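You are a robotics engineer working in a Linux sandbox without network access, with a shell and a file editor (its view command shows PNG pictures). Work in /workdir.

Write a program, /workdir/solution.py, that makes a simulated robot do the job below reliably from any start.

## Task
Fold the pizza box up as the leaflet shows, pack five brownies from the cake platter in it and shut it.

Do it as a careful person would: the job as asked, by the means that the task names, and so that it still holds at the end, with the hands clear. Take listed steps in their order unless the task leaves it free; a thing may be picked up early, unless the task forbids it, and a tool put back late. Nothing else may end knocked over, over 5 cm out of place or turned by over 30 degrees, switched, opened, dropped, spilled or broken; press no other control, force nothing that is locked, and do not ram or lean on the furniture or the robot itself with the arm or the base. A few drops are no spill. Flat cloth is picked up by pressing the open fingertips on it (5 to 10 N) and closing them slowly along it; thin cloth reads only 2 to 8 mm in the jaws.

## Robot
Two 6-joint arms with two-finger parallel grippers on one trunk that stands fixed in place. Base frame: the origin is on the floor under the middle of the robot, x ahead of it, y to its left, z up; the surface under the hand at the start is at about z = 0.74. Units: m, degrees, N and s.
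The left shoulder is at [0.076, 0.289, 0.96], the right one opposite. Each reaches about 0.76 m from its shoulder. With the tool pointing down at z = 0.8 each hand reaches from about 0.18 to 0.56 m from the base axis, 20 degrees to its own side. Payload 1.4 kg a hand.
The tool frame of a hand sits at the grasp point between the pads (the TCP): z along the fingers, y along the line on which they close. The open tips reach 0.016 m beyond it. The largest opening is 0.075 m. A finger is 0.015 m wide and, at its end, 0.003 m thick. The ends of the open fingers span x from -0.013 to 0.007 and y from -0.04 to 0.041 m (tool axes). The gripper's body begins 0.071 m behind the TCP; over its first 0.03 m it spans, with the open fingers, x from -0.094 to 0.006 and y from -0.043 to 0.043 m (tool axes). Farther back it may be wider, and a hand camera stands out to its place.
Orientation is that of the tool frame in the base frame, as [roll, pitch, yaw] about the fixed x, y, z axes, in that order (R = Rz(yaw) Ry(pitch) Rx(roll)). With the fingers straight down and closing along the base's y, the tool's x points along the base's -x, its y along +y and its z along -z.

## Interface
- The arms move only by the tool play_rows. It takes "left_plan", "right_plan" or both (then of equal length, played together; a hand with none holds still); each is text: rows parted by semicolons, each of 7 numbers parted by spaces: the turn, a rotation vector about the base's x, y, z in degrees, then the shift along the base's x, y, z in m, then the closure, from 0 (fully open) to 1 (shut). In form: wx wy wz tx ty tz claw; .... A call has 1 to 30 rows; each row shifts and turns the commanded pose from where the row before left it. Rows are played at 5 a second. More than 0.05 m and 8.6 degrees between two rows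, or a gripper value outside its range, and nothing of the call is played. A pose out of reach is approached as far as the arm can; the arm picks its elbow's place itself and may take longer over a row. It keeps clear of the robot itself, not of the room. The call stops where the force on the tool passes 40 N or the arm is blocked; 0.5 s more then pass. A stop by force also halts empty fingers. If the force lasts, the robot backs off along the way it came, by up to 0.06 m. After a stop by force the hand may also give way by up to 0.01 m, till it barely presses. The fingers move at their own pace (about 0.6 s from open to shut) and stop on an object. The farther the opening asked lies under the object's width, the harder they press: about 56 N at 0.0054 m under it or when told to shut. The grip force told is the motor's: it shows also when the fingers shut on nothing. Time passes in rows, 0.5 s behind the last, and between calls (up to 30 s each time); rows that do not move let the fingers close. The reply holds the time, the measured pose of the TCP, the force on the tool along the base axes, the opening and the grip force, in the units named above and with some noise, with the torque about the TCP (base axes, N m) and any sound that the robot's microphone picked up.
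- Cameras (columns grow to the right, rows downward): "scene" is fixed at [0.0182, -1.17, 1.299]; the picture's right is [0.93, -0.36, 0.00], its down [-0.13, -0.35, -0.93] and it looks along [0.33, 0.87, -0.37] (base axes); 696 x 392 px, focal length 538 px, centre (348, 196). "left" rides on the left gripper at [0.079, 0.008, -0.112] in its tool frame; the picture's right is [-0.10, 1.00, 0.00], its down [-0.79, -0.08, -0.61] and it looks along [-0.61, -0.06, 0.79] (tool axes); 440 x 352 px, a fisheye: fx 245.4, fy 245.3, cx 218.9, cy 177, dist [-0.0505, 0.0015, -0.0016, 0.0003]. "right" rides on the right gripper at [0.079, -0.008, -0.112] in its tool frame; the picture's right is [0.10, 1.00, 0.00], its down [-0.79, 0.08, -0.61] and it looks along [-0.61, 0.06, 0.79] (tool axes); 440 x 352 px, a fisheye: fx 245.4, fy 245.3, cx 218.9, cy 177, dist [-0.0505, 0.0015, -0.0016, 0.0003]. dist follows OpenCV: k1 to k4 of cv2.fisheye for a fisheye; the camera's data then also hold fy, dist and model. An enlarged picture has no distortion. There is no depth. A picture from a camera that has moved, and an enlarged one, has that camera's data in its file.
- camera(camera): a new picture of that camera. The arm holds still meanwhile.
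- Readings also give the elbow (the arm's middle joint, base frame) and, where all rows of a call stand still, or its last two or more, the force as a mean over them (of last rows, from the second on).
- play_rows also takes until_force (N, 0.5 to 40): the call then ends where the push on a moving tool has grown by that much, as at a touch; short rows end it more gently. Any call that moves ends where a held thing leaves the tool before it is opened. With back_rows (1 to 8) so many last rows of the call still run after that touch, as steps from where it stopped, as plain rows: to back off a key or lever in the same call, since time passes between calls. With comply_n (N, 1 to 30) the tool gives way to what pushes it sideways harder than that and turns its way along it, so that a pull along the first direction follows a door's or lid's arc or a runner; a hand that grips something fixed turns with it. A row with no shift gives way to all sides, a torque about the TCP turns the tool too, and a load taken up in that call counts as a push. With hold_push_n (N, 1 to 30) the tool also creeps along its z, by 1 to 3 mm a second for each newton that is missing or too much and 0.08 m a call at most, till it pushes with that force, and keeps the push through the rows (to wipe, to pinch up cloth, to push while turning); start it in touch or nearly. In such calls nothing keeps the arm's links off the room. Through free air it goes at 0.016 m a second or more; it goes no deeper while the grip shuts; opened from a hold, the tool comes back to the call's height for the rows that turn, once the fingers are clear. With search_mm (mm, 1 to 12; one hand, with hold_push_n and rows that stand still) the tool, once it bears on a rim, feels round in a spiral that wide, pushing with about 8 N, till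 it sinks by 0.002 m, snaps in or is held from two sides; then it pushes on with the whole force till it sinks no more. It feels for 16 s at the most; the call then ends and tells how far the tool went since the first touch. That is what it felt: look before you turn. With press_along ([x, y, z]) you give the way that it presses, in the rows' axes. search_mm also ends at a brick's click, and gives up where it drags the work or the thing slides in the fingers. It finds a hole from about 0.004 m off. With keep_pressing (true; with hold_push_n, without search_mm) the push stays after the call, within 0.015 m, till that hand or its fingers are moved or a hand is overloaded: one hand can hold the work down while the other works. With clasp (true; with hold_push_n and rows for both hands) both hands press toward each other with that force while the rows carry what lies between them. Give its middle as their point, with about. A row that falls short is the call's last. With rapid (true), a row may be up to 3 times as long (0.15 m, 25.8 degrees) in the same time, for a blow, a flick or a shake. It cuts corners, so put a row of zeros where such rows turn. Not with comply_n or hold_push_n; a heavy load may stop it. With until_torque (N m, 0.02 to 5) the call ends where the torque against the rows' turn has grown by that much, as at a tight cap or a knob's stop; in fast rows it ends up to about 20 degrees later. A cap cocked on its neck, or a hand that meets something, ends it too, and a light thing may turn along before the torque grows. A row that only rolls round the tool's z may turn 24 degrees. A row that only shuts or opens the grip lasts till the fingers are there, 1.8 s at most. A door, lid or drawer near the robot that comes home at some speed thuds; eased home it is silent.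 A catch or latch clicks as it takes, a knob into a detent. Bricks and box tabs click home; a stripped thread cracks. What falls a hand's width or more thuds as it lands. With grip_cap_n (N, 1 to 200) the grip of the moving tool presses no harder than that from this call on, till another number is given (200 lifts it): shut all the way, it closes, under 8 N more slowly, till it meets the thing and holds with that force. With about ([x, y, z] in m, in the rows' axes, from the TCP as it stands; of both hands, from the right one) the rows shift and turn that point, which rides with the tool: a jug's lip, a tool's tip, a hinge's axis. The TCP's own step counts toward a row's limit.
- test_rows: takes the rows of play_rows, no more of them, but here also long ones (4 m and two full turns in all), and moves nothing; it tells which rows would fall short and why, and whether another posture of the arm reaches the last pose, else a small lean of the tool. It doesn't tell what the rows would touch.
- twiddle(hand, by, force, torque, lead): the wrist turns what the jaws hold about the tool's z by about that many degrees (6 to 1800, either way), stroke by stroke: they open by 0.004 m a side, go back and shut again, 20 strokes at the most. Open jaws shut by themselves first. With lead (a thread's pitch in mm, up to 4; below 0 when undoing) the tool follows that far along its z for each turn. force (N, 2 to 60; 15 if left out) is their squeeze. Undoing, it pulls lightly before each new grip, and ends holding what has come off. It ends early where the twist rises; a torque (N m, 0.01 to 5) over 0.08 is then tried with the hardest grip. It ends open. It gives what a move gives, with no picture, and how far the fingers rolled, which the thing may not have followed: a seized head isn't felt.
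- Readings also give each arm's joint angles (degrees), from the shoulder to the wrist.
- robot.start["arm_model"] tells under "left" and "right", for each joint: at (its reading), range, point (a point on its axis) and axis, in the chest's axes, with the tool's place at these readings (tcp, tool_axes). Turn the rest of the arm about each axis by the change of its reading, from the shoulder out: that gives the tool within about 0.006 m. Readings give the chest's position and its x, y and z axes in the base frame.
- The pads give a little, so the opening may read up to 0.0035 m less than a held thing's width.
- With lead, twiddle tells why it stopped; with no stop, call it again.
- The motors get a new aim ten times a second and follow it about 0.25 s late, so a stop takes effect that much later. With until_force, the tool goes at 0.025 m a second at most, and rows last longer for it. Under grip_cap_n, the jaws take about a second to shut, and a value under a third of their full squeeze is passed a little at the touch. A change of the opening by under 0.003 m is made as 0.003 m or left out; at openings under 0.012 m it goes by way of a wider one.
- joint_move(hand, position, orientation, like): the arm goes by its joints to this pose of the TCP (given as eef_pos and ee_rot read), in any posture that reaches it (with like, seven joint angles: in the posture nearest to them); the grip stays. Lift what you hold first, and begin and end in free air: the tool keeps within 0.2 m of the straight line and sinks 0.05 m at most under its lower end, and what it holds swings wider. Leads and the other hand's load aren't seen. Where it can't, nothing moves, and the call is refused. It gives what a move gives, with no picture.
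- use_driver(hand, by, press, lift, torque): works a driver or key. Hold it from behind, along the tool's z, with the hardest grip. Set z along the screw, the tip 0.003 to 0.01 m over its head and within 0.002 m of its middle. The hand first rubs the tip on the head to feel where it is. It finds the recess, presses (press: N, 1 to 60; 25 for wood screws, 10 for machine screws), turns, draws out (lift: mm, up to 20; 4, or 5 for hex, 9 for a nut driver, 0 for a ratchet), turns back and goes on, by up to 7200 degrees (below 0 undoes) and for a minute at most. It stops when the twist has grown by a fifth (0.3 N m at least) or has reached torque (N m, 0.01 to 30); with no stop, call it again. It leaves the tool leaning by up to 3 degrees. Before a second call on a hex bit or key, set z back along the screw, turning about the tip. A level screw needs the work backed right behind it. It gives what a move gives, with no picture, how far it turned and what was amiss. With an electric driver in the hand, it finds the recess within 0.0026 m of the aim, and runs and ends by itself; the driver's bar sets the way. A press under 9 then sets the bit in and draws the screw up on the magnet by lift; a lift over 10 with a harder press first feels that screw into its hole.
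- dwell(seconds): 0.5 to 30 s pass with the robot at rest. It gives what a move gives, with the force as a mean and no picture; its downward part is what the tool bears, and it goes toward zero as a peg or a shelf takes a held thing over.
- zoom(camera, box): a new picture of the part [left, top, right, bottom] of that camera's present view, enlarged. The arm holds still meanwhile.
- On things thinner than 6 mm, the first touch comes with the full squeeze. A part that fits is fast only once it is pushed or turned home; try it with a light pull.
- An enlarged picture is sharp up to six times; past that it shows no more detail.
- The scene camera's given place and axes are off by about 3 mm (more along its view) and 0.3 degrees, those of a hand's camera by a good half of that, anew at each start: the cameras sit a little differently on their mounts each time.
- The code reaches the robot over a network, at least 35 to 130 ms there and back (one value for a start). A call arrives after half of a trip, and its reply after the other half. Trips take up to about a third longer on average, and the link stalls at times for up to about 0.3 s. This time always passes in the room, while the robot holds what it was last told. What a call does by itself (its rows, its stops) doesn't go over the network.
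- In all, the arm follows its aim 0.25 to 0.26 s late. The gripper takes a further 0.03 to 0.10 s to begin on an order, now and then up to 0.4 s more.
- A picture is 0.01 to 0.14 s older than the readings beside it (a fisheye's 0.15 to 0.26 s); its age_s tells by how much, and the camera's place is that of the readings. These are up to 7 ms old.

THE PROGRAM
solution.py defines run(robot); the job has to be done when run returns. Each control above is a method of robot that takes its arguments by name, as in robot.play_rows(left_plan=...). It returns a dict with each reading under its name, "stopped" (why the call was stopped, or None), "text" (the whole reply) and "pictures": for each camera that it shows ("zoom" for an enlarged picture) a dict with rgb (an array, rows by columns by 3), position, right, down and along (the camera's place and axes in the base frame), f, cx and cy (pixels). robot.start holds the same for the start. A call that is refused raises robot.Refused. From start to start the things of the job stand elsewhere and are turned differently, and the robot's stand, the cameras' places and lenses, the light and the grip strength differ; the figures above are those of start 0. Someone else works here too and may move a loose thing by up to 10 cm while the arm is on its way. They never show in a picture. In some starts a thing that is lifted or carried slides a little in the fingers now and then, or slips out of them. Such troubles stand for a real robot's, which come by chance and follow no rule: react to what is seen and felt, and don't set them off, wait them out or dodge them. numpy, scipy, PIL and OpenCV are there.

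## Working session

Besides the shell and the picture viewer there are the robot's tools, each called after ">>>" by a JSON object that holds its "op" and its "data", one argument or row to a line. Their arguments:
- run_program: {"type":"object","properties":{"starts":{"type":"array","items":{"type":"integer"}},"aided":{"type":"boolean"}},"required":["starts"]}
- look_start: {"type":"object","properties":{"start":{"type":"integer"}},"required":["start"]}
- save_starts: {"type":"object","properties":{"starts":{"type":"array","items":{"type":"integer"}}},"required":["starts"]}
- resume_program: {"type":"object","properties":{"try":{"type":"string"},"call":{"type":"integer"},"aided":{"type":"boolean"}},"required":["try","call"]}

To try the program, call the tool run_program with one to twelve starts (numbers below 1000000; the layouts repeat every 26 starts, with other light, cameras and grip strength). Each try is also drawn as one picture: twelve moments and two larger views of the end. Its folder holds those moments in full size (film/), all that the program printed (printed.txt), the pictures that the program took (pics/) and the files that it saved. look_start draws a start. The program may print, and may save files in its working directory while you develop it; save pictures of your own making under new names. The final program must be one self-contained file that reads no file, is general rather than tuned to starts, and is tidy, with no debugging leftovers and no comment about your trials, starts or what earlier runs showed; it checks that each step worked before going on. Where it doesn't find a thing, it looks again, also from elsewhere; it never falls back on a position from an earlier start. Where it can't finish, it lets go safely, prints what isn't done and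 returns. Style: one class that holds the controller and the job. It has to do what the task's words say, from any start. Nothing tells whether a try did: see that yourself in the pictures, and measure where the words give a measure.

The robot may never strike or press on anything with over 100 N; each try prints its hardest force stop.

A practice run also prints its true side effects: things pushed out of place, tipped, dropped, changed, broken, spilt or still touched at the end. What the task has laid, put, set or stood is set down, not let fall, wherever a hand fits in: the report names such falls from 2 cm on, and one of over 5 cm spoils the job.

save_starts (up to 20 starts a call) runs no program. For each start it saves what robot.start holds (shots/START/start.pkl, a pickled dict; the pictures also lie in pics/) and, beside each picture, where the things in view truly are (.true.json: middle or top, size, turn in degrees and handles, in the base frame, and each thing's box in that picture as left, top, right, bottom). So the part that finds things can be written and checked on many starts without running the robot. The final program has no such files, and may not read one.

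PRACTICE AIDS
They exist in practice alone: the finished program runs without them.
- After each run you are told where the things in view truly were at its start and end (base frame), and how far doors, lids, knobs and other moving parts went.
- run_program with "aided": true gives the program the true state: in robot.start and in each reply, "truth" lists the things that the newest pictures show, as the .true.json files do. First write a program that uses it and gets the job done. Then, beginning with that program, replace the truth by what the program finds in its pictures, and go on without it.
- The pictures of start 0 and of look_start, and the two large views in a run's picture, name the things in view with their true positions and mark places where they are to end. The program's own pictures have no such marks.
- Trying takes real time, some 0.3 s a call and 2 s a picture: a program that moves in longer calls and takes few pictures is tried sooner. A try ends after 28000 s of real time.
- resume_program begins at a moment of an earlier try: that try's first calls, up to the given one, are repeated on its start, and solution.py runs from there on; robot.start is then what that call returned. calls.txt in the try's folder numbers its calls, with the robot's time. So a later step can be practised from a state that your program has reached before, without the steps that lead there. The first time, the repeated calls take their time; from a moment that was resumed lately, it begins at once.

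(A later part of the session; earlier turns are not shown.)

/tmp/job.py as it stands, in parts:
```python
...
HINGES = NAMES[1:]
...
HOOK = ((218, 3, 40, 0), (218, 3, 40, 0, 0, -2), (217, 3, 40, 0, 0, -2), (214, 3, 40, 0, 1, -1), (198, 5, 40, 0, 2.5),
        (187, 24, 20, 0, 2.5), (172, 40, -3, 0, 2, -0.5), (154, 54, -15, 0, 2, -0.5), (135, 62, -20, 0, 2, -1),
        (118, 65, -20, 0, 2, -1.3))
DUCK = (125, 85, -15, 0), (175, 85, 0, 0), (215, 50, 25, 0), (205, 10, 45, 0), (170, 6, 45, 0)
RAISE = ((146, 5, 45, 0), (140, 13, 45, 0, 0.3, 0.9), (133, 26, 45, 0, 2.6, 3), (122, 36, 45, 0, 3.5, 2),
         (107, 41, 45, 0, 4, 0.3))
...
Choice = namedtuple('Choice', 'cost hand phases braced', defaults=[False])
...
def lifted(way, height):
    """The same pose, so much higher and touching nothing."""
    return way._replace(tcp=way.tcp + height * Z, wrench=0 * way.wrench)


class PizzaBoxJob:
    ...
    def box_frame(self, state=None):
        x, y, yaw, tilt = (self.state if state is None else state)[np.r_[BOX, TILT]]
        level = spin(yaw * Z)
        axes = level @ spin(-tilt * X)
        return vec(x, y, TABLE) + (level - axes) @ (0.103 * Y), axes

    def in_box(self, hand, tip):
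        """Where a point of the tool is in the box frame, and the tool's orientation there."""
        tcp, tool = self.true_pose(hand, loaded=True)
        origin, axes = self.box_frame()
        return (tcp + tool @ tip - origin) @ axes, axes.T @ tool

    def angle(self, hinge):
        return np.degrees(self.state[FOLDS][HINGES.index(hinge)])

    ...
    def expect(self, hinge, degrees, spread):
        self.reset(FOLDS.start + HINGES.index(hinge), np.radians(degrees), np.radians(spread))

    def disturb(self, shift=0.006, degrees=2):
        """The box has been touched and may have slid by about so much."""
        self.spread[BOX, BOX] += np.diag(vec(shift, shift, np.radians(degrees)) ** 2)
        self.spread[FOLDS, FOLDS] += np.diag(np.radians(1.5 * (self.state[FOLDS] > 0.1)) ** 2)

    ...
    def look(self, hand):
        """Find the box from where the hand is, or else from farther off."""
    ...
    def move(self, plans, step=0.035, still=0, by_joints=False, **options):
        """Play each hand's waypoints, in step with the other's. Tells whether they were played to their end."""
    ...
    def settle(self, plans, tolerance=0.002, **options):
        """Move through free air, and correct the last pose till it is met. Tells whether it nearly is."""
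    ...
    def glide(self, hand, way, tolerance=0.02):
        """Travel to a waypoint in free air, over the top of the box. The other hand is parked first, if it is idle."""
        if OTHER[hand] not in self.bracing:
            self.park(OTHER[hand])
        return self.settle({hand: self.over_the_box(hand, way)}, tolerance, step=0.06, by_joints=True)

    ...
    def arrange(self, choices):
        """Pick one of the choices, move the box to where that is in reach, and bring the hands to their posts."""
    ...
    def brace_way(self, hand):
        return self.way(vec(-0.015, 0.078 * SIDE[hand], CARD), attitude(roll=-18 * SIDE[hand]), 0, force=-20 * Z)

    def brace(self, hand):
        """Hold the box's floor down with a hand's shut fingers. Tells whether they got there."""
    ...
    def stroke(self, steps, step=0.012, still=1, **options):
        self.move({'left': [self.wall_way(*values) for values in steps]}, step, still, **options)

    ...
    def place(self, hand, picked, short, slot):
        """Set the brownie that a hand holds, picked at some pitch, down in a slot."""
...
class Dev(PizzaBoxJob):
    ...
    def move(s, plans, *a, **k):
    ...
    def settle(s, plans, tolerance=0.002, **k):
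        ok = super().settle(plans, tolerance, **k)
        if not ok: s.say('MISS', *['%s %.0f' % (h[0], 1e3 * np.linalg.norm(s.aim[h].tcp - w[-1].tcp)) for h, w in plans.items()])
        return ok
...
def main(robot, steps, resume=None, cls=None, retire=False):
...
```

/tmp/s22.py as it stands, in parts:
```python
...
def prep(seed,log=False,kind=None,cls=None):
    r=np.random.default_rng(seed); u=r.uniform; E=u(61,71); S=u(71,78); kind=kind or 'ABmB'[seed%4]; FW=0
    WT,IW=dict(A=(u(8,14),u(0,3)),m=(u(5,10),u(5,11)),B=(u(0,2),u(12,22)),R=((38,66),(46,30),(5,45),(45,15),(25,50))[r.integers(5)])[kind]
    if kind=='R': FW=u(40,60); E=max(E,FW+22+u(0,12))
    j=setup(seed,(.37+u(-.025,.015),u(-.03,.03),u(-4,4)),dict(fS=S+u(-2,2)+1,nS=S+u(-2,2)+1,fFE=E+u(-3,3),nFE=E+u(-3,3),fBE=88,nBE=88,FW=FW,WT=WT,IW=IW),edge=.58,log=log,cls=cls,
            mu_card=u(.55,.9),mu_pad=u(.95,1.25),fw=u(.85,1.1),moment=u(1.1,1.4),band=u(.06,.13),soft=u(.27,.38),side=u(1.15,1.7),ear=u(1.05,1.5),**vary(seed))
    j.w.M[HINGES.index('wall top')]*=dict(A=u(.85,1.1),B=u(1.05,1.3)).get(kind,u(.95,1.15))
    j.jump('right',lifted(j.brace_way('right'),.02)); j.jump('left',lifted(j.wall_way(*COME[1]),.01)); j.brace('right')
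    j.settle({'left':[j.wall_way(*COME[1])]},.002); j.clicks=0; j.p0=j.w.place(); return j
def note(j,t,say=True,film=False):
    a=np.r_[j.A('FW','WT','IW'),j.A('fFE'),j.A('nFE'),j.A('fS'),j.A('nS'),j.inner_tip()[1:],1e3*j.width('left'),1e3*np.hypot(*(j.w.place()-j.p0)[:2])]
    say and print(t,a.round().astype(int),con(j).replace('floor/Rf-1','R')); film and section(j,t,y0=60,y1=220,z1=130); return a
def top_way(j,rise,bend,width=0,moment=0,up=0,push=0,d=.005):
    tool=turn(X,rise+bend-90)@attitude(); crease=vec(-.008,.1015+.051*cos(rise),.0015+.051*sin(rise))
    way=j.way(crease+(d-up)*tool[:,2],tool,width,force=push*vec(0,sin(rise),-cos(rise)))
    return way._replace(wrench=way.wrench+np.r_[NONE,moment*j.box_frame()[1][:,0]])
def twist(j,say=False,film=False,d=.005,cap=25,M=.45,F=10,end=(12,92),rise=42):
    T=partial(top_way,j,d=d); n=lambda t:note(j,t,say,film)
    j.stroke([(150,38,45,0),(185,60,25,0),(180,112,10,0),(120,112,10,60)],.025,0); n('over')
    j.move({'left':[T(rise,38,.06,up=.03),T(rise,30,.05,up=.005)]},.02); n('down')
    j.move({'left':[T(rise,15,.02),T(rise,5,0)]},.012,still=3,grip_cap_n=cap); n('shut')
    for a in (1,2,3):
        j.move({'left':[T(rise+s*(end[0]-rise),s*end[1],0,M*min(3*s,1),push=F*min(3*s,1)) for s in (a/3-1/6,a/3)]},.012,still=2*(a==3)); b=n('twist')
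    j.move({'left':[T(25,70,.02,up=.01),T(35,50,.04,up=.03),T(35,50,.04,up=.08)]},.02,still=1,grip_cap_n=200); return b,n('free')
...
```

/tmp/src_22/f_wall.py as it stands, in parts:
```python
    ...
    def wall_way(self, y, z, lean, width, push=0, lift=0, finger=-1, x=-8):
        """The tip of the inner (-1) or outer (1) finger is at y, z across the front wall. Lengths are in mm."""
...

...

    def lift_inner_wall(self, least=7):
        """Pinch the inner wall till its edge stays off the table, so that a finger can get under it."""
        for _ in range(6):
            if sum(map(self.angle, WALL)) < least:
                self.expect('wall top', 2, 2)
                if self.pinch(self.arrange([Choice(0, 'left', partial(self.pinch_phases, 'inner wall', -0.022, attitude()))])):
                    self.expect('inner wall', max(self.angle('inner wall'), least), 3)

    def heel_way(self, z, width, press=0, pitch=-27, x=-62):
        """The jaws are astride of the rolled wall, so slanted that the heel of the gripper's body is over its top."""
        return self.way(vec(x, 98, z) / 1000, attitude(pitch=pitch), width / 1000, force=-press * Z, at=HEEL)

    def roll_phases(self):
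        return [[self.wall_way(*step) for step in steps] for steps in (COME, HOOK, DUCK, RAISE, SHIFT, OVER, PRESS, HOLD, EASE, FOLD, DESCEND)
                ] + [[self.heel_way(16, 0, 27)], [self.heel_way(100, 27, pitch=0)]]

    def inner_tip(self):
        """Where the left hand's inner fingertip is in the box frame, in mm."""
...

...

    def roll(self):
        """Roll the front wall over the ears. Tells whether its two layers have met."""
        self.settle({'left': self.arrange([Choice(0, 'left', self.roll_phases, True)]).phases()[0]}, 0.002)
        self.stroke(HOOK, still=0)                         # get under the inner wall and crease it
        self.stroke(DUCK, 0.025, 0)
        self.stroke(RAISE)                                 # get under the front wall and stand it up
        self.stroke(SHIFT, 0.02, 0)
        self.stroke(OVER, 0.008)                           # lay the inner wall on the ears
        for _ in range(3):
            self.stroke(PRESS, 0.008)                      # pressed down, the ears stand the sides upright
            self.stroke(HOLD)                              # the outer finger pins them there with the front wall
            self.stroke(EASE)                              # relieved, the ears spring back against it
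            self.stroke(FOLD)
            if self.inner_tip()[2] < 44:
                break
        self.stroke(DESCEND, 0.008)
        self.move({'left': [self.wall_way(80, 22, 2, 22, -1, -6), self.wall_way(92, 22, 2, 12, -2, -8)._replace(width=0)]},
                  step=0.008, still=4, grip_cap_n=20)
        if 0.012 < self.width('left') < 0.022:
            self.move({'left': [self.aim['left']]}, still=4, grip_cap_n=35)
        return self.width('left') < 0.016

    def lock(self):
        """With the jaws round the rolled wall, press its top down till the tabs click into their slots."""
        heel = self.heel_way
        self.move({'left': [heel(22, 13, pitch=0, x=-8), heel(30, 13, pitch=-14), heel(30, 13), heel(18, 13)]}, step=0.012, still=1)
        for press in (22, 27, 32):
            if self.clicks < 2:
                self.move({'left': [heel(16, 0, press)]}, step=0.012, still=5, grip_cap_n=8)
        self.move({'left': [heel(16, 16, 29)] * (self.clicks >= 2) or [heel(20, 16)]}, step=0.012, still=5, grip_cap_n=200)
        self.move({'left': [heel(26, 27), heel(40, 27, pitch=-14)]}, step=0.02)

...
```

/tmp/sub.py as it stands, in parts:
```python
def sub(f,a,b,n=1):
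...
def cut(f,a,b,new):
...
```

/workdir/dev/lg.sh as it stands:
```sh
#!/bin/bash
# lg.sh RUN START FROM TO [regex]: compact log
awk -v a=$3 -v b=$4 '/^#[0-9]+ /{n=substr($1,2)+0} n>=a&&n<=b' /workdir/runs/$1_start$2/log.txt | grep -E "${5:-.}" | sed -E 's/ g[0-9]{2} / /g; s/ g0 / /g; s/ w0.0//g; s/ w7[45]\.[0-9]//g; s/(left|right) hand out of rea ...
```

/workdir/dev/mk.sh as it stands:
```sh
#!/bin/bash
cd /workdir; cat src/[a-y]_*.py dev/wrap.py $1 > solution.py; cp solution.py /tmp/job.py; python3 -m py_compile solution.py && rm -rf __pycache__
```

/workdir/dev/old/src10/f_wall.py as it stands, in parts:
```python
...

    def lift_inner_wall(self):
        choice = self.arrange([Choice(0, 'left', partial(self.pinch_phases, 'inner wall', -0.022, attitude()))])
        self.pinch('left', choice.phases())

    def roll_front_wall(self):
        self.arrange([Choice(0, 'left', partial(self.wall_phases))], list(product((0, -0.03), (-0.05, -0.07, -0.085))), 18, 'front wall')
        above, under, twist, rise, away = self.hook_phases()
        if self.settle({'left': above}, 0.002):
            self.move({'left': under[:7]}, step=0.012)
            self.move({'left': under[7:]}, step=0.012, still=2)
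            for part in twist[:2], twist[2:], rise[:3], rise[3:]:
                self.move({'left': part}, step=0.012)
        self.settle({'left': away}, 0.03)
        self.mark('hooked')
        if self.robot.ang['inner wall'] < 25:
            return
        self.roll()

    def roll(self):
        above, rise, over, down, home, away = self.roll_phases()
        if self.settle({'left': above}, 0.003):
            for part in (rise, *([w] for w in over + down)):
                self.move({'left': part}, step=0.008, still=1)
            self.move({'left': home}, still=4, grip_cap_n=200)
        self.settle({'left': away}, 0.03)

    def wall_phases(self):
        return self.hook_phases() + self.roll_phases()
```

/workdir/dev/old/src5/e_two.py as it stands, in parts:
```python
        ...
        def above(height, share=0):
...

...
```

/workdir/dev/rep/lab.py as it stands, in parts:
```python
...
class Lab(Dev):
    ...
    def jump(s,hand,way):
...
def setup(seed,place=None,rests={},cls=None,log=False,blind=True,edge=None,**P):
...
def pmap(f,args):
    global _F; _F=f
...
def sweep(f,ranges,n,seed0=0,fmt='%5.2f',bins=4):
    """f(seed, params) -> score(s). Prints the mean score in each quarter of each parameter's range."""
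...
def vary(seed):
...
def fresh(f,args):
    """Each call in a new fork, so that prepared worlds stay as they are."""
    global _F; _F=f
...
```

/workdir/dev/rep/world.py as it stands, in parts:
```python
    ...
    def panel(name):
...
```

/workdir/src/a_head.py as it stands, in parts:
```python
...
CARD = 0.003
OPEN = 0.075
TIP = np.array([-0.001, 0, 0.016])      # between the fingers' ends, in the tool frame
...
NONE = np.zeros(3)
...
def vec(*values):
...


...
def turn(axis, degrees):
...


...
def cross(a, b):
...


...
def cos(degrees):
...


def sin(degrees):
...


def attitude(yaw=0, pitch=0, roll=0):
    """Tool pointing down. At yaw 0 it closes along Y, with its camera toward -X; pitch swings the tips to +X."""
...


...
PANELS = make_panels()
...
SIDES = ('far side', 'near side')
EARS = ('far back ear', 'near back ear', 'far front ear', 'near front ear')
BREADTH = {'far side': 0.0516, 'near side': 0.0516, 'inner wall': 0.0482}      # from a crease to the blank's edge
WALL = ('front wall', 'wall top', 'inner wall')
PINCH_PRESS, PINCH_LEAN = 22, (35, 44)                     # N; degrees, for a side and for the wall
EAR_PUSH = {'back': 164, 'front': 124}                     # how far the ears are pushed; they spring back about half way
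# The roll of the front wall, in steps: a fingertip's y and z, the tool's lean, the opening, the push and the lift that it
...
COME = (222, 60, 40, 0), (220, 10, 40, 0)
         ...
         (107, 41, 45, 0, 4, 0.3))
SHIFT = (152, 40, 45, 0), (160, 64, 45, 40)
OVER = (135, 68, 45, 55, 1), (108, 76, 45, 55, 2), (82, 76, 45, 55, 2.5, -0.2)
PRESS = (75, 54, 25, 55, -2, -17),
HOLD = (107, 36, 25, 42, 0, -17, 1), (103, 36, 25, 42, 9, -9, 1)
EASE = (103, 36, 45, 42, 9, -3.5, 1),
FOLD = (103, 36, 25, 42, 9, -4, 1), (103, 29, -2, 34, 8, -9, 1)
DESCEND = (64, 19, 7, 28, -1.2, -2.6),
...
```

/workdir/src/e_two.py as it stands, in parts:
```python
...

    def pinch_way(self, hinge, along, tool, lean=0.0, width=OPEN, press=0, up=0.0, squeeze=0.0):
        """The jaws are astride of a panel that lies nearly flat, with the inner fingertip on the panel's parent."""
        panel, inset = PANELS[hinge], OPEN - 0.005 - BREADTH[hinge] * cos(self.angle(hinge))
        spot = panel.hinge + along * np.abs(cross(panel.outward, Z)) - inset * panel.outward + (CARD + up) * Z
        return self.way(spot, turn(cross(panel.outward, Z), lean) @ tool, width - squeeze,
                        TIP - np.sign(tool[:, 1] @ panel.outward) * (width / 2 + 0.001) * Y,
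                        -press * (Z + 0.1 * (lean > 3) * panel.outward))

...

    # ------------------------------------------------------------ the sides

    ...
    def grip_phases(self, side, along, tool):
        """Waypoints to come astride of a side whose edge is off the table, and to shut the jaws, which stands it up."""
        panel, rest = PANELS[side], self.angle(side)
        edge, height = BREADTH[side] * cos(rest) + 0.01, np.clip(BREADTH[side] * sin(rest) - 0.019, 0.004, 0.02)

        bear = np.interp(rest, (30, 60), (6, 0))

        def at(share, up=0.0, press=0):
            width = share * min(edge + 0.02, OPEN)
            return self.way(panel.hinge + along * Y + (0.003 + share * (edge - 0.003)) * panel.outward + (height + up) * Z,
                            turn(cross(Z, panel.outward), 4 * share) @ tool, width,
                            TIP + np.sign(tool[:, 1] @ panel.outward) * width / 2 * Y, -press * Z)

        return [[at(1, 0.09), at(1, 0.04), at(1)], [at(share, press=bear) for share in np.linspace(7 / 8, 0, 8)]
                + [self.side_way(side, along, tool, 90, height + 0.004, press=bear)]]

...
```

View /tmp/a.png

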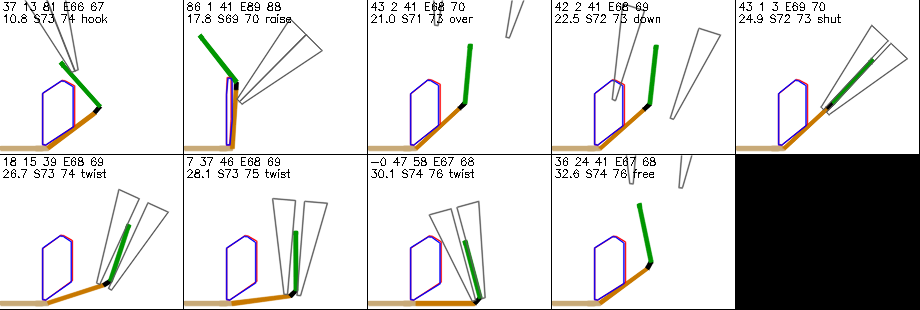

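```bash
cd /workdir; cat > /tmp/t.py <<'EOF'
exec(open('/tmp/s22.py').read().split("if __name__")[0])
def ready(seed):
    j=prep(seed); j.stroke(HOOK,still=0); j.stroke(DUCK,.025,0); j.stroke(RAISE); return j
def f(seed,k):
    j=ready(seed); b,e=twist(j,d=k['d']/1e3,cap=k['cap'],M=k['M'],F=k['F'],end=(k['er'],k['eb']))
    return b[1],b[2],e[1],e[2],e[-1]
sweep(f,dict(d=(0,14),cap=[35,200],M=(.3,.9),F=(6,18),er=(0,25),eb=(80,110)),96,fmt='%3.0f')
EOF
python3 /tmp/t.py
```

```text
n 96 of 96 mean  69  29  35  27   1 112s
d        (0,14)              53  75  76  69 |  50  28  21  21 |  24  36  42  35 |  29  27  23  27 |   3   1   1   1
cap      [35,200]            62  75 |  37  21 |  32  37 |  29  24 |   2   1
M        (0.3,0.9)           77  68  61  65 |  27  26  37  27 |  38  33  32  34 |  26  30  28  22 |   0   1   2   2
F        (6,18)              75  61  72  65 |  21  31  29  35 |  36  30  38  33 |  24  29  26  28 |   1   2   1   2
er       (0,25)              68  72  66  70 |  24  28  39  30 |  34  35  32  38 |  27  23  30  27 |   1   1   2   2
eb       (80,110)            73  65  71  68 |  18  25  37  43 |  37  33  35  34 |  25  26  32  26 |   1   2   2   2
```

```bash
cd /workdir; c(){ W=130 dev/lg.sh $1 $2 $3 $4 "stroke|roll|recover" | sed -E 's/ (stroke|roll|recover)//; s/B[0-9]+,[-0-9.,]+ //; s/fFE=[0-9]+ //; s/\|l -?[0-9]+,/| /; s/ F-?[0-9]+,/ F/' | tr '\n' ';'; echo; echo; }; c 068 13 312 325; c 068 23 202 213; c 068 18 261 279; c 068 6 254 266
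```

```text
#312 WT=57 IW=25 FW=85 nFE=113 nS=74 | 64,61 w56.2 g5 F-4,15 ;#313 WT=59 IW=21 FW=94 nFE=126 nS=80 | 59,56 w42.8 g3 F9,7 ;#314 WT=45 IW=14 FW=93 nFE=105 | 68,67 w42.8 g2 F5,3 ;#315 IW=53 WT=35 | 59,55 w35.6 F10,17 ;#316 WT=44 IW=55 FW=84 nFE=95 nS=82 | 70,52 w54.6 g4 F-4,13 ;#317 WT=53 IW=47 FW=91 nFE=96 nS=84 | 61,48 w42.6 g3 F8,4 ;#318 WT=43 IW=35 nFE=95 | 69,59 w42.4 g3 F4,-1 ;#320 WT=53 IW=41 FW=90 |r -16,-78,4 F0,21 ;#321 IW=82 WT=44 FW=91 nFE=93 | 64,34 w35.2 F11,11 ;#321 | 64,34 w35.2 F11,11 ;#323 WT=47 IW=92 FW=88 nFE=89 nS=85 |r -17,-80,4 F0,22 ;#324 WT=53 | 72,27 w27.2 g2 F-0,6 ;#324 | 72,27 w27.2 g2 F-0,6 ;#325 IW=117 FW=90 WT=63 nS=88 | 92,19 w8.8 F-4,6 ;MARK #325 nBE=83 nS=88 nFE=90 IW=117 WT=63 FW=90 fBE=86 fS=76;

#202 WT=84 IW=9 FW=76 nFE=119 nS=76 | 64,61 w56.3 g5 F-3,15 ;#203 WT=78 IW=6 FW=92 nFE=131 nS=84 | 55,56 w42.8 g4 F9,7 ;#204 WT=60 IW=4 FW=91 nFE=109 nS=77 | 64,67 w42.6 g2 F5,2 ;#205 WT=64 IW=44 nFE=113 nS=92 | 57,46 w36.6 F11,14 ;#206 FW=89 WT=87 IW=76 nFE=90 nS=89 | 79,25 w55.6 g4 F-9,2 ;#207 IW=55 WT=72 FW=87 nS=87 | 59,35 w42.3 g4 F6,-0 ;#209 WT=55 IW=44 FW=85 nS=83 |r -16,-89,4 F2,21 ;#210 WT=53 | 67,58 w42.1 g2 F4,-2 ;#210 | 67,58 w42.1 g2 F4,-2 ;#211 IW=86 WT=41 FW=91 nFE=93 nS=84 | 60,36 w35.5 g7 F9,12 ;#212 IW=93 WT=50 FW=88 nFE=89 nS=86 | 69,30 w28.3 g3 F1,6 ;#213 IW=114 FW=90 WT=66 nS=88 | 89,22 w9.3 F-4,6 ;MARK #213 nFE=90 nBE=87 nS=88 FW=90 WT=66 IW=114 fS=72 fBE=86;

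#261 IW=87 WT=9 FW=80 nFE=122 nS=70 | 60,58 w55.6 g6 F-5,14 ;#262 WT=8 IW=85 FW=94 nFE=142 nS=81 | 57,52 w42.5 g3 F7,5 ;#263 IW=83 nFE=130 nS=80 | 65,63 w42.3 g2 F4,0 ;#264 IW=80 WT=10 FW=96 nFE=131 | 54,52 w36.5 F12,17 ;#265 WT=8 IW=96 FW=83 nFE=90 nS=81 | 62,51 w53.3 g5 F-7,10 ;#267 WT=9 FW=90 nFE=93 |r -17,-79,5 F0,20 ;#268 IW=95 FW=91 | 59,48 w41.9 g2 F5,1 ;#268 | 59,48 w41.9 g2 F5,1 ;#269 IW=93 nFE=95 | 66,60 w41.9 g2 F3,-0 ;#270 IW=97 WT=8 nFE=97 | 59,47 w36.2 F11,17 ;#271 FW=90 IW=116 WT=19 nFE=90 nS=84 | 72,27 w54.2 g4 F-8,2 ;#272 IW=114 FW=90 WT=13 nFE=91 | 64,33 w42.3 g4 F5,-0 ;#273 tilt3 WT=11 IW=103 BW=3 nS=82 | 71,53 w42.1 g2 F5,-2 ;#275 IW=99 FW=88 BW=0 nFE=89 |r -17,-78,5 F-1,22 ;#276 IW=109 WT=15 FW=91 nFE=91 nS=83 | 67,35 w34.9 g8 F11,11 ;#276 | 67,35 w34.9 g8 F11,11 ;#277 WT=16 IW=115 FW=90 nFE=90 nS=84 | 73,35 w29.0 g8 F1,8 ;#278 WT=24 IW=120 nS=85 | 82,33 w21.1 F-3,10 ;#279 WT=34 IW=125 nS=87 | 90,32 w14.0 F-2,10 ;MARK #279 nFE=90 nS=87 FW=90 nBE=84 WT=34 IW=125 fS=66 fBE=86;

#254 IW=41 WT=45 FW=83 nFE=109 nS=74 | 61,64 w55.9 g6 F-5,14 ;#255 WT=48 IW=35 FW=95 nFE=126 nS=80 | 61,57 w42.6 g2 F9,5 ;#256 IW=31 nFE=121 | 69,69 w42.4 g1 F7,4 ;#257 IW=38 WT=45 nFE=124 | 62,58 w34.8 F12,21 ;#258 WT=52 IW=40 FW=88 nFE=119 nS=82 | 69,56 w55.9 g5 F-5,15 ;#259 WT=57 IW=38 FW=92 nFE=126 nS=86 | 63,53 w42.4 g3 F8,4 ;#260 WT=55 IW=32 FW=90 nFE=97 nS=83 | 71,64 w42.1 g2 F5,1 ;#262 WT=78 IW=55 FW=88 nFE=91 nS=88 |r -17,-78,3 F1,19 ;#263 WT=81 IW=52 FW=91 nFE=93 | 68,31 w33.0 g5 F10,11 ;#263 | 68,31 w33.0 g5 F10,11 ;#264 IW=57 FW=89 WT=95 nFE=90 nS=90 | 75,19 w26.8 g1 F1,4 ;#265 IW=65 | 81,18 w21.1 F-3,5 ;#266 IW=68 WT=93 | 82,18 w20.3 F-3,6 ;MARK #266 nBE=85 fBE=87 nS=90 fS=77 FW=89 WT=93 IW=68 nFE=90;
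```

```bash
cd /workdir; cat > /tmp/p.py <<'EOF'
exec(open('/tmp/sub.py').read())
cut('e_two.py','    def pinch_way(self','    # ------------------------------------------------------------ the sides','''    def pinch_way(self, hinge, along, tool, lean=0.0, width=None, press=0, up=0.0, squeeze=0.0):
        """The jaws are astride of a panel that lies nearly flat, with the inner fingertip on the panel's parent."""
        panel, (breadth, span, _) = PANELS[hinge], PINCH[hinge]
        width, inset = width or min(span + 0.012, OPEN), span - breadth * cos(self.angle(hinge))
        spot = panel.hinge + along * np.abs(cross(panel.outward, Z)) - inset * panel.outward + (CARD + up) * Z
        return self.way(spot, turn(cross(panel.outward, Z), lean) @ tool, width - squeeze,
                        TIP - np.sign(tool[:, 1] @ panel.outward) * (width / 2 + 0.001) * Y,
                        -press * (Z + 0.1 * (lean > 3) * panel.outward))

    def pinch_phases(self, hinge, along, tool):
        """Waypoints to come over a flat panel, to press beside its crease, and to come away after leaning over."""
        at, (_, span, lean) = partial(self.pinch_way, hinge, along, tool), PINCH[hinge]
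        return [[at(up=0.085), at(up=0.012)], [at(up=up) for up in (0.008, 0.004, 0)] + [at(press=press) for press in (4, 9, 14)],
                [at(lean, span, 7)], [at(lean, press=3), at(lean, up=0.006), at(17, up=0.03), at(up=0.085)]]

    def pinch(self, choice):
        """Lift a panel's edge: catch it with the outer fingertip, and lean the hand over on the inner one.
        Tells whether the edge stayed in the jaws."""
        hand, (above, down, ease, away), (hinge, _, tool) = choice.hand, choice.phases(), choice.phases.args
        at, rest, (breadth, span, lean) = partial(self.pinch_way, *choice.phases.args), self.angle(hinge), PINCH[hinge]
        press, crease = 22, cross(PANELS[hinge].outward, Z)
        self.settle({hand: above[1:]}, 0.0025)
        self.move({hand: down}, still=1)
        tilt = -2.2 * 0.07 / span - np.degrees(self.in_box(hand, TIP)[1][2, 1]) * np.sign(tool[:, 1] @ PANELS[hinge].outward)
        self.move({hand: [at(tilt / 2, press=14), at(tilt, press=15), at(tilt, press=19), at(tilt, press=press)]})
        for _ in range(4):                                 # tilt on till the outer finger, too, bears on the table
            if self.reading[hand + '_ft_torque'] @ self.box_frame()[1] @ crease < -0.29 * span * self.reading[hand + '_contact_force'][2]:
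                tilt -= 1.1
                self.move({hand: [at(tilt, press=press)]})
        self.move({hand: [at(tilt, span, press, squeeze=0.013 if hinge in SIDES else 0.005)]}, still=2, grip_cap_n=14)
        inset, share = self.width(hand) - breadth * cos(rest), np.linspace(0, 1, 10)[1:]
        height = np.minimum(breadth * sin(rest) + inset * sin(lean * share), 0.8 * breadth)
        widths, squeezes = inset * cos(lean * share) + np.sqrt(breadth ** 2 - height ** 2), 0.008 + 0.012 * share
        self.move({hand: [at(lean * part, width, press, squeeze=squeeze) for part, width, squeeze in zip(share, widths, squeezes)]},
                  step=0.05, grip_cap_n=14)
        held = self.width(hand) > widths[-1] - squeezes[-1] + 0.005
        self.settle({hand: ease + away}, 0.03, grip_cap_n=200)
        self.disturb(0.004, 1.5)
        self.expect(hinge, *((max(rest + 3, 19), 3) if held else (max(rest, 7), 4.9)))
        self.look(hand)
        return held

''')
sub('e_two.py',"edge, height = BREADTH[side] * cos(rest) + 0.01, np.clip(BREADTH[side] * sin(rest) - 0.019, 0.004, 0.02)\n\n","edge, height = SIDE_HEIGHT * cos(rest) + 0.01, np.clip(SIDE_HEIGHT * sin(rest) - 0.019, 0.004, 0.02)\n")
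cut('a_head.py','BREADTH = ','WALL = ','''SIDE_HEIGHT = 0.0516
# The panels that are pinched off the table: their breadth, the span of the jaws, and how far the hand leans over.
PINCH = {'far side': (SIDE_HEIGHT, 0.07, 35), 'near side': (SIDE_HEIGHT, 0.07, 35), 'inner wall': (0.0482, 0.055, 42)}
''')
cut('a_head.py','PINCH_PRESS, PINCH_LEAN','EAR_PUSH = ','')
sub('a_head.py','SHIFT = (152, 40, 45, 0), (160, 64, 45, 40)','AROUND = (150, 38, 45, 0), (185, 60, 25, 0), (180, 112, 10, 0), (120, 112, 10, 60)\nBEHIND = (100, 118, -10, 45), (160, 112, 20, 45), (165, 66, 45, 45)')
cut('f_wall.py','    def lift_inner_wall','    def heel_way','''    def lift_inner_wall(self):
        """Pinch the inner wall till its edge stays off the table, so that a finger can get under it."""
        for _ in range(6):
            if self.pinch(self.arrange([Choice(0, 'left', partial(self.pinch_phases, 'inner wall', -0.022, attitude()))])):
                return

    def top_way(self, rise, bend, width=0, up=0, load=0):
        """The front wall rises at an angle, and the jaws are astride of it, their tips just past the crease that they bend."""
        tool, crease = turn(X, rise + bend - 90) @ attitude(), vec(-0.008, 0.1015 + 0.051 * cos(rise), CARD / 2 + 0.051 * sin(rise))
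        way = self.way(crease + (0.007 - up) * tool[:, 2], tool, width, force=12 * load * vec(0, sin(rise), -cos(rise)))
        return way._replace(wrench=way.wrench + np.r_[NONE, 0.5 * load * self.box_frame()[1][:, 0]])

    def top_phases(self):
        """Waypoints to come astride of the raised wall, to grip it, to bend its top, and to come off it."""
        at = self.top_way
        return [[at(42, 38, 0.06, 0.03), at(42, 30, 0.05, 0.005)], [at(42, 15, 0.02), at(42, 5)],
                [at(42 - 34 * share, 95 * share, load=min(3 * share, 1)) for share in np.linspace(0, 1, 7)[1:]],
                [at(25, 75, 0.02, 0.01), at(35, 65, 0.04, 0.03)]]

    def crease_wall(self):
        """Bend all three creases of the front wall. Tells whether the wall was found where it should be."""
        self.settle({'left': self.arrange([Choice(0, 'left', self.roll_phases, True)]).phases()[0]}, 0.002)
        self.stroke(HOOK, still=0)                         # get under the inner wall and bend it
        self.stroke(DUCK, 0.025, 0)
        self.stroke(RAISE)                                 # get under the front wall and stand it up
        self.stroke(AROUND, 0.025, 0)
        astride, shut, bend, away = self.top_phases()
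        self.move({'left': astride}, step=0.02)
        self.move({'left': shut}, step=0.012, still=3, grip_cap_n=200)
        found = self.width('left') > 0.001
        self.move({'left': bend}, step=0.012, still=2)     # the squeeze keeps the inner wall's crease straight
        self.move({'left': away}, step=0.02)
        self.stroke(BEHIND, 0.025, 0)
        return found

''')
sub('f_wall.py','for steps in (COME, HOOK, DUCK, RAISE, SHIFT, OVER, PRESS, HOLD, EASE, FOLD, DESCEND)\n                ] + [','for steps in (COME, HOOK, DUCK, RAISE, AROUND, OVER, PRESS, HOLD, EASE, FOLD, DESCEND)\n                ] + self.top_phases() + [')
cut('f_wall.py','    def roll(self)','    def lock(self)','''    def roll(self):
        """Roll the front wall over the ears. Tells whether its two layers have met."""
        self.stroke(OVER, 0.008)                           # lay the inner wall on the ears
        for _ in range(4):
            self.stroke(PRESS, 0.008)                      # pressed down, the ears stand the sides upright
            if self.inner_tip()[2] > 40:
                self.stroke(HOLD)                          # the outer finger pins them there with the front wall
                self.stroke(EASE)                          # relieved, the ears spring back against it
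                self.stroke(FOLD)
            if self.inner_tip()[2] < 40:
                break
        self.stroke(DESCEND, 0.008)
        self.move({'left': [self.wall_way(80, 22, 2, 22, -1, -6), self.wall_way(92, 22, 2, 12, -2, -8)._replace(width=0)]},
                  step=0.008, still=4, grip_cap_n=20)
        if 0.012 < self.width('left') < 0.022:
            self.move({'left': [self.aim['left']]}, still=4, grip_cap_n=35)
        return self.width('left') < 0.016

''')
sub('f_wall.py',"        for press in (22, 27, 32):\n","        self.move({'left': [heel(18, 0)]}, still=4, grip_cap_n=12)\n        for press in (22, 27, 32):\n")
sub('f_wall.py',"step=0.012, still=5, grip_cap_n=8)","step=0.012, still=5)")
EOF
python3 /tmp/p.py; grep -n "BREADTH" src/*.py | head; grep -n "def steps" -A8 src/i_shut.py | cut -c1-200; dev/mk.sh /tmp/e5.py; cat > /tmp/t.py <<'EOF'
exec(open('/tmp/s22.py').read().split("def top_way")[0])
def crease(j):
    j.stroke(HOOK,still=0); j.stroke(DUCK,.025,0); j.stroke(RAISE); j.stroke(AROUND,.025,0); a,s,b,w=j.top_phases()
    j.move({'left':a},.02); j.move({'left':s},.012,3,grip_cap_n=200); j.move({'left':b},.012,2); t=note(j,'',0); j.move({'left':w},.02); j.stroke(BEHIND,.025,0); return t
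def f(seed):
    j=prep(seed,kind='BBBm'[seed%4]); t=crease(j); a=note(j,'',0); T=[]; st=j.stroke
    def stroke(steps,*x,**k):
        st(steps,*x,**k)
        if steps in (OVER,PRESS,FOLD): n=note(j,'',0); T.append('%s%d,%d,%d E%d z%d'%('OPF'[(OVER,PRESS,FOLD).index(steps)],*n[:3],n[3:5].max(),n[8]))
    j.stroke=stroke; r=j.roll(); b=note(j,'',0)
    if r: j.lock()
    return '%d tw %s rest %s %s | %s w%.0f mv%.0f | %s cl%d'%(seed,t[1:3].round(),a[:3].round(),' '.join(T),b[:3].round(),b[9],b[10],note(j,'',0)[:3].round(),j.clicks)
for x in pmap(f,range(12)): print(x)
EOF
python3 /tmp/t.py
```

```text
76:    def steps(self):
77-        return [('find the blank and the brownies', self.survey), ('fold the sides up', self.fold_sides),
78-                ('lift the edge of the inner wall', self.lift_inner_wall), ('fold the ears in', self.fold_ears),
79-                ('roll the front wall over the ears', self.fold_front_wall),
80-                ('crease the back wall, the wings and the flap', self.fold_lid), ('pack five brownies', self.pack),
81-                ('shut the lid', self.shut)]
82-
83-    def run(self):
84-        steps = self.steps()
0 tw [89. 15.] rest [39. 42. 37.] O62,41,36 E80 z86 P30,42,38 E68 z14 | [59. 34. 25.] w24 mv0 | [59. 34. 25.] cl0
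1 tw [90. 15.] rest [38. 45. 40.] O56,46,43 E76 z75 P73,42,49 E102 z65 F88,0,103 E132 z39 | [78. 30. 80.] w51 mv1 | [78. 30. 80.] cl0
2 tw [86. 19.] rest [38. 41. 45.] O60,37,44 E77 z78 P31,39,45 E65 z13 | [51. 44. 34.] w30 mv0 | [51. 44. 34.] cl0
3 tw [91. 12.] rest [38. 43. 38.] O60,47,43 E86 z79 P81,42,48 E120 z67 F93,39,45 E121 z62 P89,43,50 E119 z60 F91,26,73 E105 z56 P68,47,61 E94 z62 F90,43,85 E93 z39 | [89. 87. 91.] w10 mv2 | [90. 84. 92.] cl2
4 tw [37. 69.] rest [40. 28. 41.] O77,31,44 E92 z75 P88,35,59 E116 z57 F90,49,83 E93 z31 | [ 91.  54. 124.] w9 mv1 | [ 89.  44. 113.] cl0
5 tw [75. 30.] rest [40. 37. 43.] O56,40,48 E77 z77 P31,36,44 E74 z13 | [75. 16.  6.] w9 mv1 | [49. 38. 36.] cl0
6 tw [78. 27.] rest [37. 39. 41.] O68,40,39 E85 z92 P34,37,39 E70 z16 | [89.  0. -0.] w3 mv0 | [43. 43. 39.] cl0
7 tw [85. 19.] rest [38. 42. 24.] O70,49,29 E89 z75 P88,46,34 E118 z65 F92,39,46 E108 z59 P86,52,45 E102 z56 F91,33,73 E97 z49 P88,60,90 E89 z23 | [ 90.  73. 106.] w9 mv2 | [90. 84. 93.] cl2
8 tw [77. 28.] rest [38. 39. 42.] O62,43,47 E87 z76 P80,43,54 E119 z58 F90,56,76 E93 z33 | [90. 81. 98.] w9 mv1 | [90. 82. 95.] cl2
9 tw [76. 29.] rest [39. 38. 39.] O67,42,42 E89 z76 P84,41,49 E120 z63 F92,40,47 E117 z58 P83,43,60 E107 z55 F90,46,70 E93 z44 P88,59,95 E89 z21 | [ 90.  67. 112.] w9 mv2 | [89. 59. 97.] cl2
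10 tw [77. 29.] rest [38. 38. 36.] O63,44,42 E85 z78 P81,43,48 E117 z65 F91,39,56 E111 z54 P88,60,92 E89 z23 | [ 90.  69. 111.] w9 mv2 | [88. 61. 95.] cl2
11 tw [92. 13.] rest [38. 47. 22.] O75,50,24 E96 z75 P92,51,29 E127 z61 F91,50,39 E108 z56 P70,59,52 E88 z54 F90,61,68 E93 z33 | [90. 90. 90.] w9 mv2 | [90. 88. 89.] cl2
```

```bash
cd /workdir; cat > /tmp/s23.py <<'EOF'
exec(open('/tmp/s22.py').read().split("def top_way")[0])
def crease(j):
    j.stroke(HOOK,still=0); j.stroke(DUCK,.025,0); j.stroke(RAISE); j.stroke(AROUND,.025,0); a,s,b,w=j.top_phases()
    j.move({'left':a},.02); j.move({'left':s},.012,3,grip_cap_n=200); j.move({'left':b},.012,2); t=note(j,'',0); j.move({'left':w},.02); j.stroke(BEHIND,.025,0); return t
def ready(seed):
    r=np.random.default_rng(seed); u=r.uniform; E=u(61,71); S=u(69,78); FW=u(36,42); WT,IW=u(34,48),u(22,45) if seed%4 else u(2,20)
    if seed%4==1: FW=u(45,56); E=FW+25+u(0,3); WT,IW=u(42,56),u(32,65)
    j=setup(seed,(.37+u(-.025,.015),u(-.03,.03),u(-4,4)),dict(fS=S+u(-2,2)+1,nS=S+u(-2,2)+1,fFE=E+u(-3,3),nFE=E+u(-3,3),fBE=88,nBE=88,FW=FW,WT=WT,IW=IW),edge=.58,
            mu_card=u(.55,.9),mu_pad=u(.95,1.25),fw=u(.85,1.1),moment=u(1.1,1.4),band=u(.06,.13),soft=u(.27,.38),side=u(1.15,1.7),ear=u(1.05,1.5),**vary(seed))
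    j.w.M[HINGES.index('wall top')]*=u(.85,1.25)
    j.jump('right',lifted(j.brace_way('right'),.02)); j.jump('left',j.wall_way(175,80,45,45)); j.brace('right'); j.stroke(BEHIND[2:]); j.clicks=0; j.p0=j.w.place(); return j
full=lambda s:(tuple(s)+(0,0,-1)[len(s)-4:])
def cycle(j,first,loop,T=None,most=3):
    worst=0
    def do(t,steps,step=.012):
        j.stroke(steps,step); n=note(j,'',0)
        if T is not None: T.append('%s%d,%d,%d E%d z%d'%(t,*n[:3],n[3:5].max(),n[8]))
        return n
    n=do('O',first,.008)
    for k in range(2*most):
        if n[8]<40: break
        if k%2: n=do('P',loop[5:6],.008)
        else: j.stroke(loop[:2]); j.stroke(loop[2:3]); n=do('F',loop[3:5])
        worst=max(worst,n[3:5].max())
    g=n[0]>75 and n[8]<40 and n[3:5].max()<100 and n[1]+n[2]>110
    return g,k,worst,n
LOOP=np.array([full(s) for s in HOLD+EASE+FOLD+PRESS],float)
EOF
cat > /tmp/t.py <<'EOF'
exec(open('/tmp/s23.py').read())
W=[ready(s) for s in range(24)]
V=[[(150,22,45,55,0,0,1),(124,34,45,60,2.5,1,1),(106,38,45,60,4,0,1),(105,37,35,52,4,-5,1)],
   [(150,22,45,55,0,0,1),(124,34,45,60,2.5,1,1),(106,38,45,60,4,0,1),(75,54,25,50,-1,-17,-1)],
   [(150,22,45,55,0,0,1),(124,34,50,65,2.5,1,1),(104,38,55,65,7,0,1),(104,38,40,55,7,-3,1)]]
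def f(v,w):
    T=[]; g,k,worst,n=cycle(W[w],V[v],LOOP,T); return g,k,worst,' '.join(T)
for v in range(3):
    R=fresh(f,[(v,w) for w in range(24)]); print(v,np.array([r[:3] for r in R],float).mean(0).round(2),''.join(str(r[1]) if r[0] else '-' for r in R)); [print('  ',r[3]) for r in R[:24] if not r[0]][:0]
EOF
time python3 /tmp/t.py | cut -c1-200
```

```text
0 [  0.4   2.5 119.8] -1--22-----312--45---3--
   O84,8,62 E97 z77 F95,3,81 E128 z47 P44,16,49 E70 z16
   O79,4,69 E90 z72 F92,-4,98 E136 z43 P37,34,52 E72 z14
   O78,11,75 E104 z74 F92,11,83 E133 z48 P29,39,49 E69 z18
   O72,14,72 E90 z72 F89,0,102 E134 z43 P34,35,50 E70 z17
   O69,22,62 E82 z70 F91,-3,97 E130 z45 P32,33,50 E75 z14
   O68,26,68 E85 z67 F72,14,102 E106 z40 P22,40,60 E63 z14
   O90,44,28 E117 z71 F92,49,36 E128 z59 P85,53,40 E125 z60 F92,50,36 E127 z58 P79,53,42 E115 z61 F92,50,37 E126 z58 P76,54,43 E113 z61
   O71,15,64 E83 z70 F89,0,89 E124 z42 P35,30,41 E71 z13
   O89,36,33 E109 z71 F96,34,39 E118 z61 P93,39,41 E118 z60 F93,34,47 E110 z59 P90,39,51 E108 z56 F92,39,50 E108 z54 P81,42,58 E94 z56
   O75,12,69 E86 z72 F90,4,96 E136 z40 P30,29,51 E75 z13
   O82,-1,73 E93 z76 F94,2,86 E133 z47 P45,11,52 E73 z17
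   O58,34,53 E76 z61 F89,0,86 E119 z41 P39,30,44 E69 z19
   O76,43,34 E95 z77 F85,3,103 E126 z43 P26,35,51 E71 z14
   O63,28,59 E81 z67 F86,0,90 E122 z45 P35,37,44 E67 z18
   O70,16,71 E87 z71 F89,0,100 E133 z40 P35,32,52 E74 z17
1 [ 0.4  1.8 97.3] -1--11-----212--45---2--
   O86,8,66 E103 z71 F94,0,88 E131 z47 P44,13,51 E72 z17
   O75,14,69 E92 z65 F92,-4,96 E133 z42 P35,34,51 E74 z14
   O78,19,72 E109 z68 F91,8,90 E132 z47 P30,39,52 E67 z19
   O33,36,42 E68 z15
   O36,35,29 E69 z14
   O60,45,63 E84 z53 F72,13,103 E107 z41 P18,41,64 E61 z14
   O90,48,37 E127 z61 F92,49,38 E128 z58 P81,53,41 E119 z61 F92,50,37 E128 z58 P78,54,42 E115 z61 F92,50,37 E126 z58 P77,54,43 E113 z61
   O64,31,61 E84 z59 F89,0,89 E124 z41 P35,31,42 E72 z14
   O84,14,67 E100 z68 F92,16,79 E130 z47 P28,44,46 E72 z14
   O74,18,70 E88 z65 F90,4,95 E134 z40 P31,29,49 E71 z13
   O86,1,72 E100 z70 F93,0,91 E134 z47 P40,11,56 E74 z17
   O35,32,30 E69 z16
   O62,38,62 E85 z62 F86,2,103 E128 z43 P25,35,51 E72 z13
   O33,41,30 E67 z15
   O64,30,68 E87 z61 F89,0,100 E133 z40 P34,32,53 E73 z16
2 [  0.7   3.4 111.4] -15-323-1---22-455-43352
   O96,30,22 E114 z80 F96,30,34 E114 z71 P94,39,34 E117 z66 F93,31,42 E106 z67 P92,39,41 E108 z62 F92,30,56 E103 z60 P40,34,26 E73 z16
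   O96,31,24 E115 z81 F95,36,38 E117 z68 P90,46,38 E117 z64 F91,43,43 E115 z62 P84,51,45 E110 z61 F92,45,43 E115 z60 P82,45,49 E103 z64
   O95,26,27 E110 z80 F92,33,51 E105 z59 P39,36,30 E72 z14
   O94,42,25 E121 z80 F92,49,37 E127 z58 P79,53,42 E116 z61 F92,50,36 E127 z58 P78,54,42 E114 z61 F92,51,35 E126 z58 P78,54,42 E114 z61
   O95,25,28 E112 z80 F92,42,43 E116 z60 P42,32,30 E71 z14
   O96,27,26 E112 z80 F92,39,45 E112 z59 P39,33,27 E70 z15
   O95,33,29 E116 z79 F96,33,40 E118 z62 P92,38,42 E117 z60 F93,34,46 E111 z59 P90,39,50 E109 z57 F91,39,50 E106 z55 P83,43,60 E95 z52
   O95,23,36 E114 z79 F96,25,42 E118 z70 P95,26,46 E118 z68 F95,24,48 E112 z68 P93,26,52 E113 z66 F92,22,60 E104 z64 P90,23,67 E101 z60
real	1m17.536s
user	2m20.275s
sys	0m0.784s
```

```bash
cd /workdir; grep -h "MARK stage2" runs/068_*/log.txt | cut -c1-80; for n in 2 6 13 18 21 23; do grep -oE "twist_sid:[0-9]+ .*[fn]S=1[2-9][0-9]" runs/068_start$n/log.txt | grep -oE "[fn]S=1[0-9]+" | tr '\n' ' '; echo; done; cat > /tmp/x1.py <<'EOF'
class Exp(Dev):
    def flat_way(s, side, angle, off=0.0, push=0.0, lever=0.042, along=0.05):
        panel = PANELS[side]; swing = turn(cross(panel.outward, Z), angle); back = -swing[:, 2]
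        tool = attitude(roll=-12)
        clear = abs(back[0]) * (0.008 if back[0] > 0 else 0.014)
        return s.way(panel.hinge + along * Y + CARD / 2 * Z + lever * (swing @ panel.outward) + (CARD / 2 + clear + off) * back, tool, 0, force=-push * back)
def steps(j):
    at = partial(j.flat_way, 'far side')
    j.glide('left', lifted(at(70, 0.012), 0.07)); j.look('left'); j.brace('right')
    j.settle({'left': [lifted(at(70, 0.012), 0.03), at(70, 0.012)]}, 0.004)
    j.move({'left': [at(a, push=np.interp(a, (76, 100, 140), (1, 5, 8))) for a in range(76, 141, 8)]}, step=0.012, still=2)
    for a, f in ((150, 12), (160, 18), (168, 25), (174, 32)):
        j.move({'left': [at(a, push=f)]}, step=0.012, still=3)
    j.move({'left': [at(160, push=8), at(140, push=3), at(120, 0.002), at(100, 0.004), at(80, 0.012), lifted(at(80, 0.012), 0.07)]}, step=0.012, still=2)
    j.look('left')
def run(robot): main(robot, steps, '068', cls=Exp)
EOF
dev/mk.sh /tmp/x1.py
```

```text
MARK stage2 #193 t315 nBE=-2 nS=75 nFE=-2 fFE=-3 fBE=-3 fS=76
MARK stage2 #157 t276 nFE=-3 nS=75 nBE=-4 fFE=-5 fS=81 fBE=-5
MARK stage2 #92 t149 nS=76 fS=76 fFE=-6 fBE=-6
MARK stage2 #75 t128 nBE=-4 nFE=-4 nS=76 fFE=-4 fS=77 fBE=-4
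MARK stage2 #107 t200 nS=70 fFE=-9 fS=79 fBE=-9
MARK stage2 #86 t145 nBE=-3 fBE=-5 nS=76 fS=76 fFE=-3 nFE=-3
fS=145 nS=142 
fS=145 nS=143 
nS=143 fS=144 
nS=144 fS=142 fS=145 
nS=144 fS=144 
nS=133 fS=146 
```

>>> {"op": "resume_program", "data": {
  "try": "068_start2",
  "call": 92,
  "aided": true
}}

```text
start 2: the program ran to its end; ended at 204 s after 31 calls; force stops 0; side effects: none; picture: runs/070_start2/film.png
truly, at the start (base frame, m): pizza box middle [0.351, -0.021, 0.741], turned 173.0 degrees; brownie middle [0.563, -0.164, 0.757], turned -88.0 degrees; pizza box inside top [0.351, -0.023, 0.743], turned 173.0 degrees; brownie middle [0.562, 0.069, 0.757], turned -87.0 degrees; brownie middle [0.562, -0.086, 0.757], turned -91.0 degrees; brownie middle [0.562, -0.241, 0.757], turned -87.0 degrees; brownie middle [0.561, -0.009, 0.757], turned -92.0 degrees; pizza box right front ear middle [0.246, 0.12, 0.741], turned to -0.0 degrees (shut 90.0, open 0.0); pizza box right side middle [0.23, -0.006, 0.741], turned to 0.0 degrees (shut 90.0, open 0.0); pizza box front wall middle [0.367, 0.105, 0.741], turned to -0.0 degrees (shut 90.0, open 0.0); pizza box lid flap middle [0.305, -0.385, 0.741], turned to 0.0 degrees (shut 90.0, open 0.0); pizza box wall top middle [0.371, 0.134, 0.741], turned to -0.0 degrees (shut 90.0, open 0.0); pizza box inner wall middle [0.374, 0.162, 0.741], turned to 0.0 degrees (shut 90.0, open 0.0); pizza box right back ear middle [0.214, -0.132, 0.741], turned to 0.0 degrees (shut 90.0, open 0.0); pizza box back wall middle [0.335, -0.148, 0.741], turned to -0.0 degrees (shut 90.0, open 0.0); pizza box right lid wing middle [0.208, -0.258, 0.741], turned to 0.0 degrees (shut 90.0, open 0.0)
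truly, at the end (base frame, m): pizza box middle [0.364, 0.003, 0.742], turned -180.0 degrees; brownie middle [0.563, -0.164, 0.757], turned -88.0 degrees; pizza box inside top [0.364, 0.001, 0.743], turned -180.0 degrees; brownie middle [0.562, 0.069, 0.757], turned -87.0 degrees; brownie middle [0.562, -0.086, 0.757], turned -91.0 degrees; brownie middle [0.562, -0.241, 0.757], turned -87.0 degrees; brownie middle [0.561, -0.009, 0.757], turned -92.0 degrees; pizza box right front ear middle [0.26, 0.13, 0.766], turned to -1.2 degrees (shut 90.0, open 0.0); pizza box right side middle [0.261, 0.002, 0.766], turned to 75.6 degrees (shut 90.0, open 0.0); pizza box front wall middle [0.363, 0.13, 0.742], turned to 0.7 degrees (shut 90.0, open 0.0); pizza box wall top middle [0.363, 0.159, 0.742], turned to 0.2 degrees (shut 90.0, open 0.0); pizza box inner wall middle [0.363, 0.187, 0.743], turned to 0.1 degrees (shut 90.0, open 0.0); pizza box lid flap middle [0.366, -0.364, 0.742], turned to 0.1 degrees (shut 90.0, open 0.0); pizza box left front ear middle [0.477, 0.124, 0.768], turned to -40.1 degrees (shut 90.0, open 0.0); pizza box left side middle [0.458, 0.003, 0.767], turned to 94.2 degrees (shut 90.0, open 0.0); pizza box right back ear middle [0.261, -0.125, 0.766], turned to -1.0 degrees (shut 90.0, open 0.0)
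truly, parts that move: pizza box right front ear turns from 90 (shut) to 0 (open) degrees: -0 at the start, -11.4 to -0 on the way, -1.2 at the end; pizza box right side turns from 90 (shut) to 0 (open) degrees: 0 at the start, 0 to 142.2 on the way, 75.6 at the end; pizza box front wall turns from 90 (shut) to 0 (open) degrees: -0 at the start, -0 to 2.2 on the way, 0.7 at the end; pizza box lid flap turns from 90 (shut) to 0 (open) degrees: 0 at the start, 0 to 0.1 on the way, 0.1 at the end; pizza box wall top turns from 90 (shut) to 0 (open) degrees: -0 at the start, -0 to 0.2 on the way, 0.2 at the end; pizza box inner wall turns from 90 (shut) to 0 (open) degrees: 0 at the start, 0 to 0.1 on the way, 0.1 at the end; pizza box right back ear turns from 90 (shut) to 0 (open) degrees: 0 at the start, -11.3 to 1 on the way, -1 at the end; pizza box back wall turns from 90 (shut) to 0 (open) degrees: -0 at the start, -2.5 to 1.1 on the way, 0.1 at the end
MARK end #123 t204 nS=76 fS=94 fFE=-40 fBE=-36;
```

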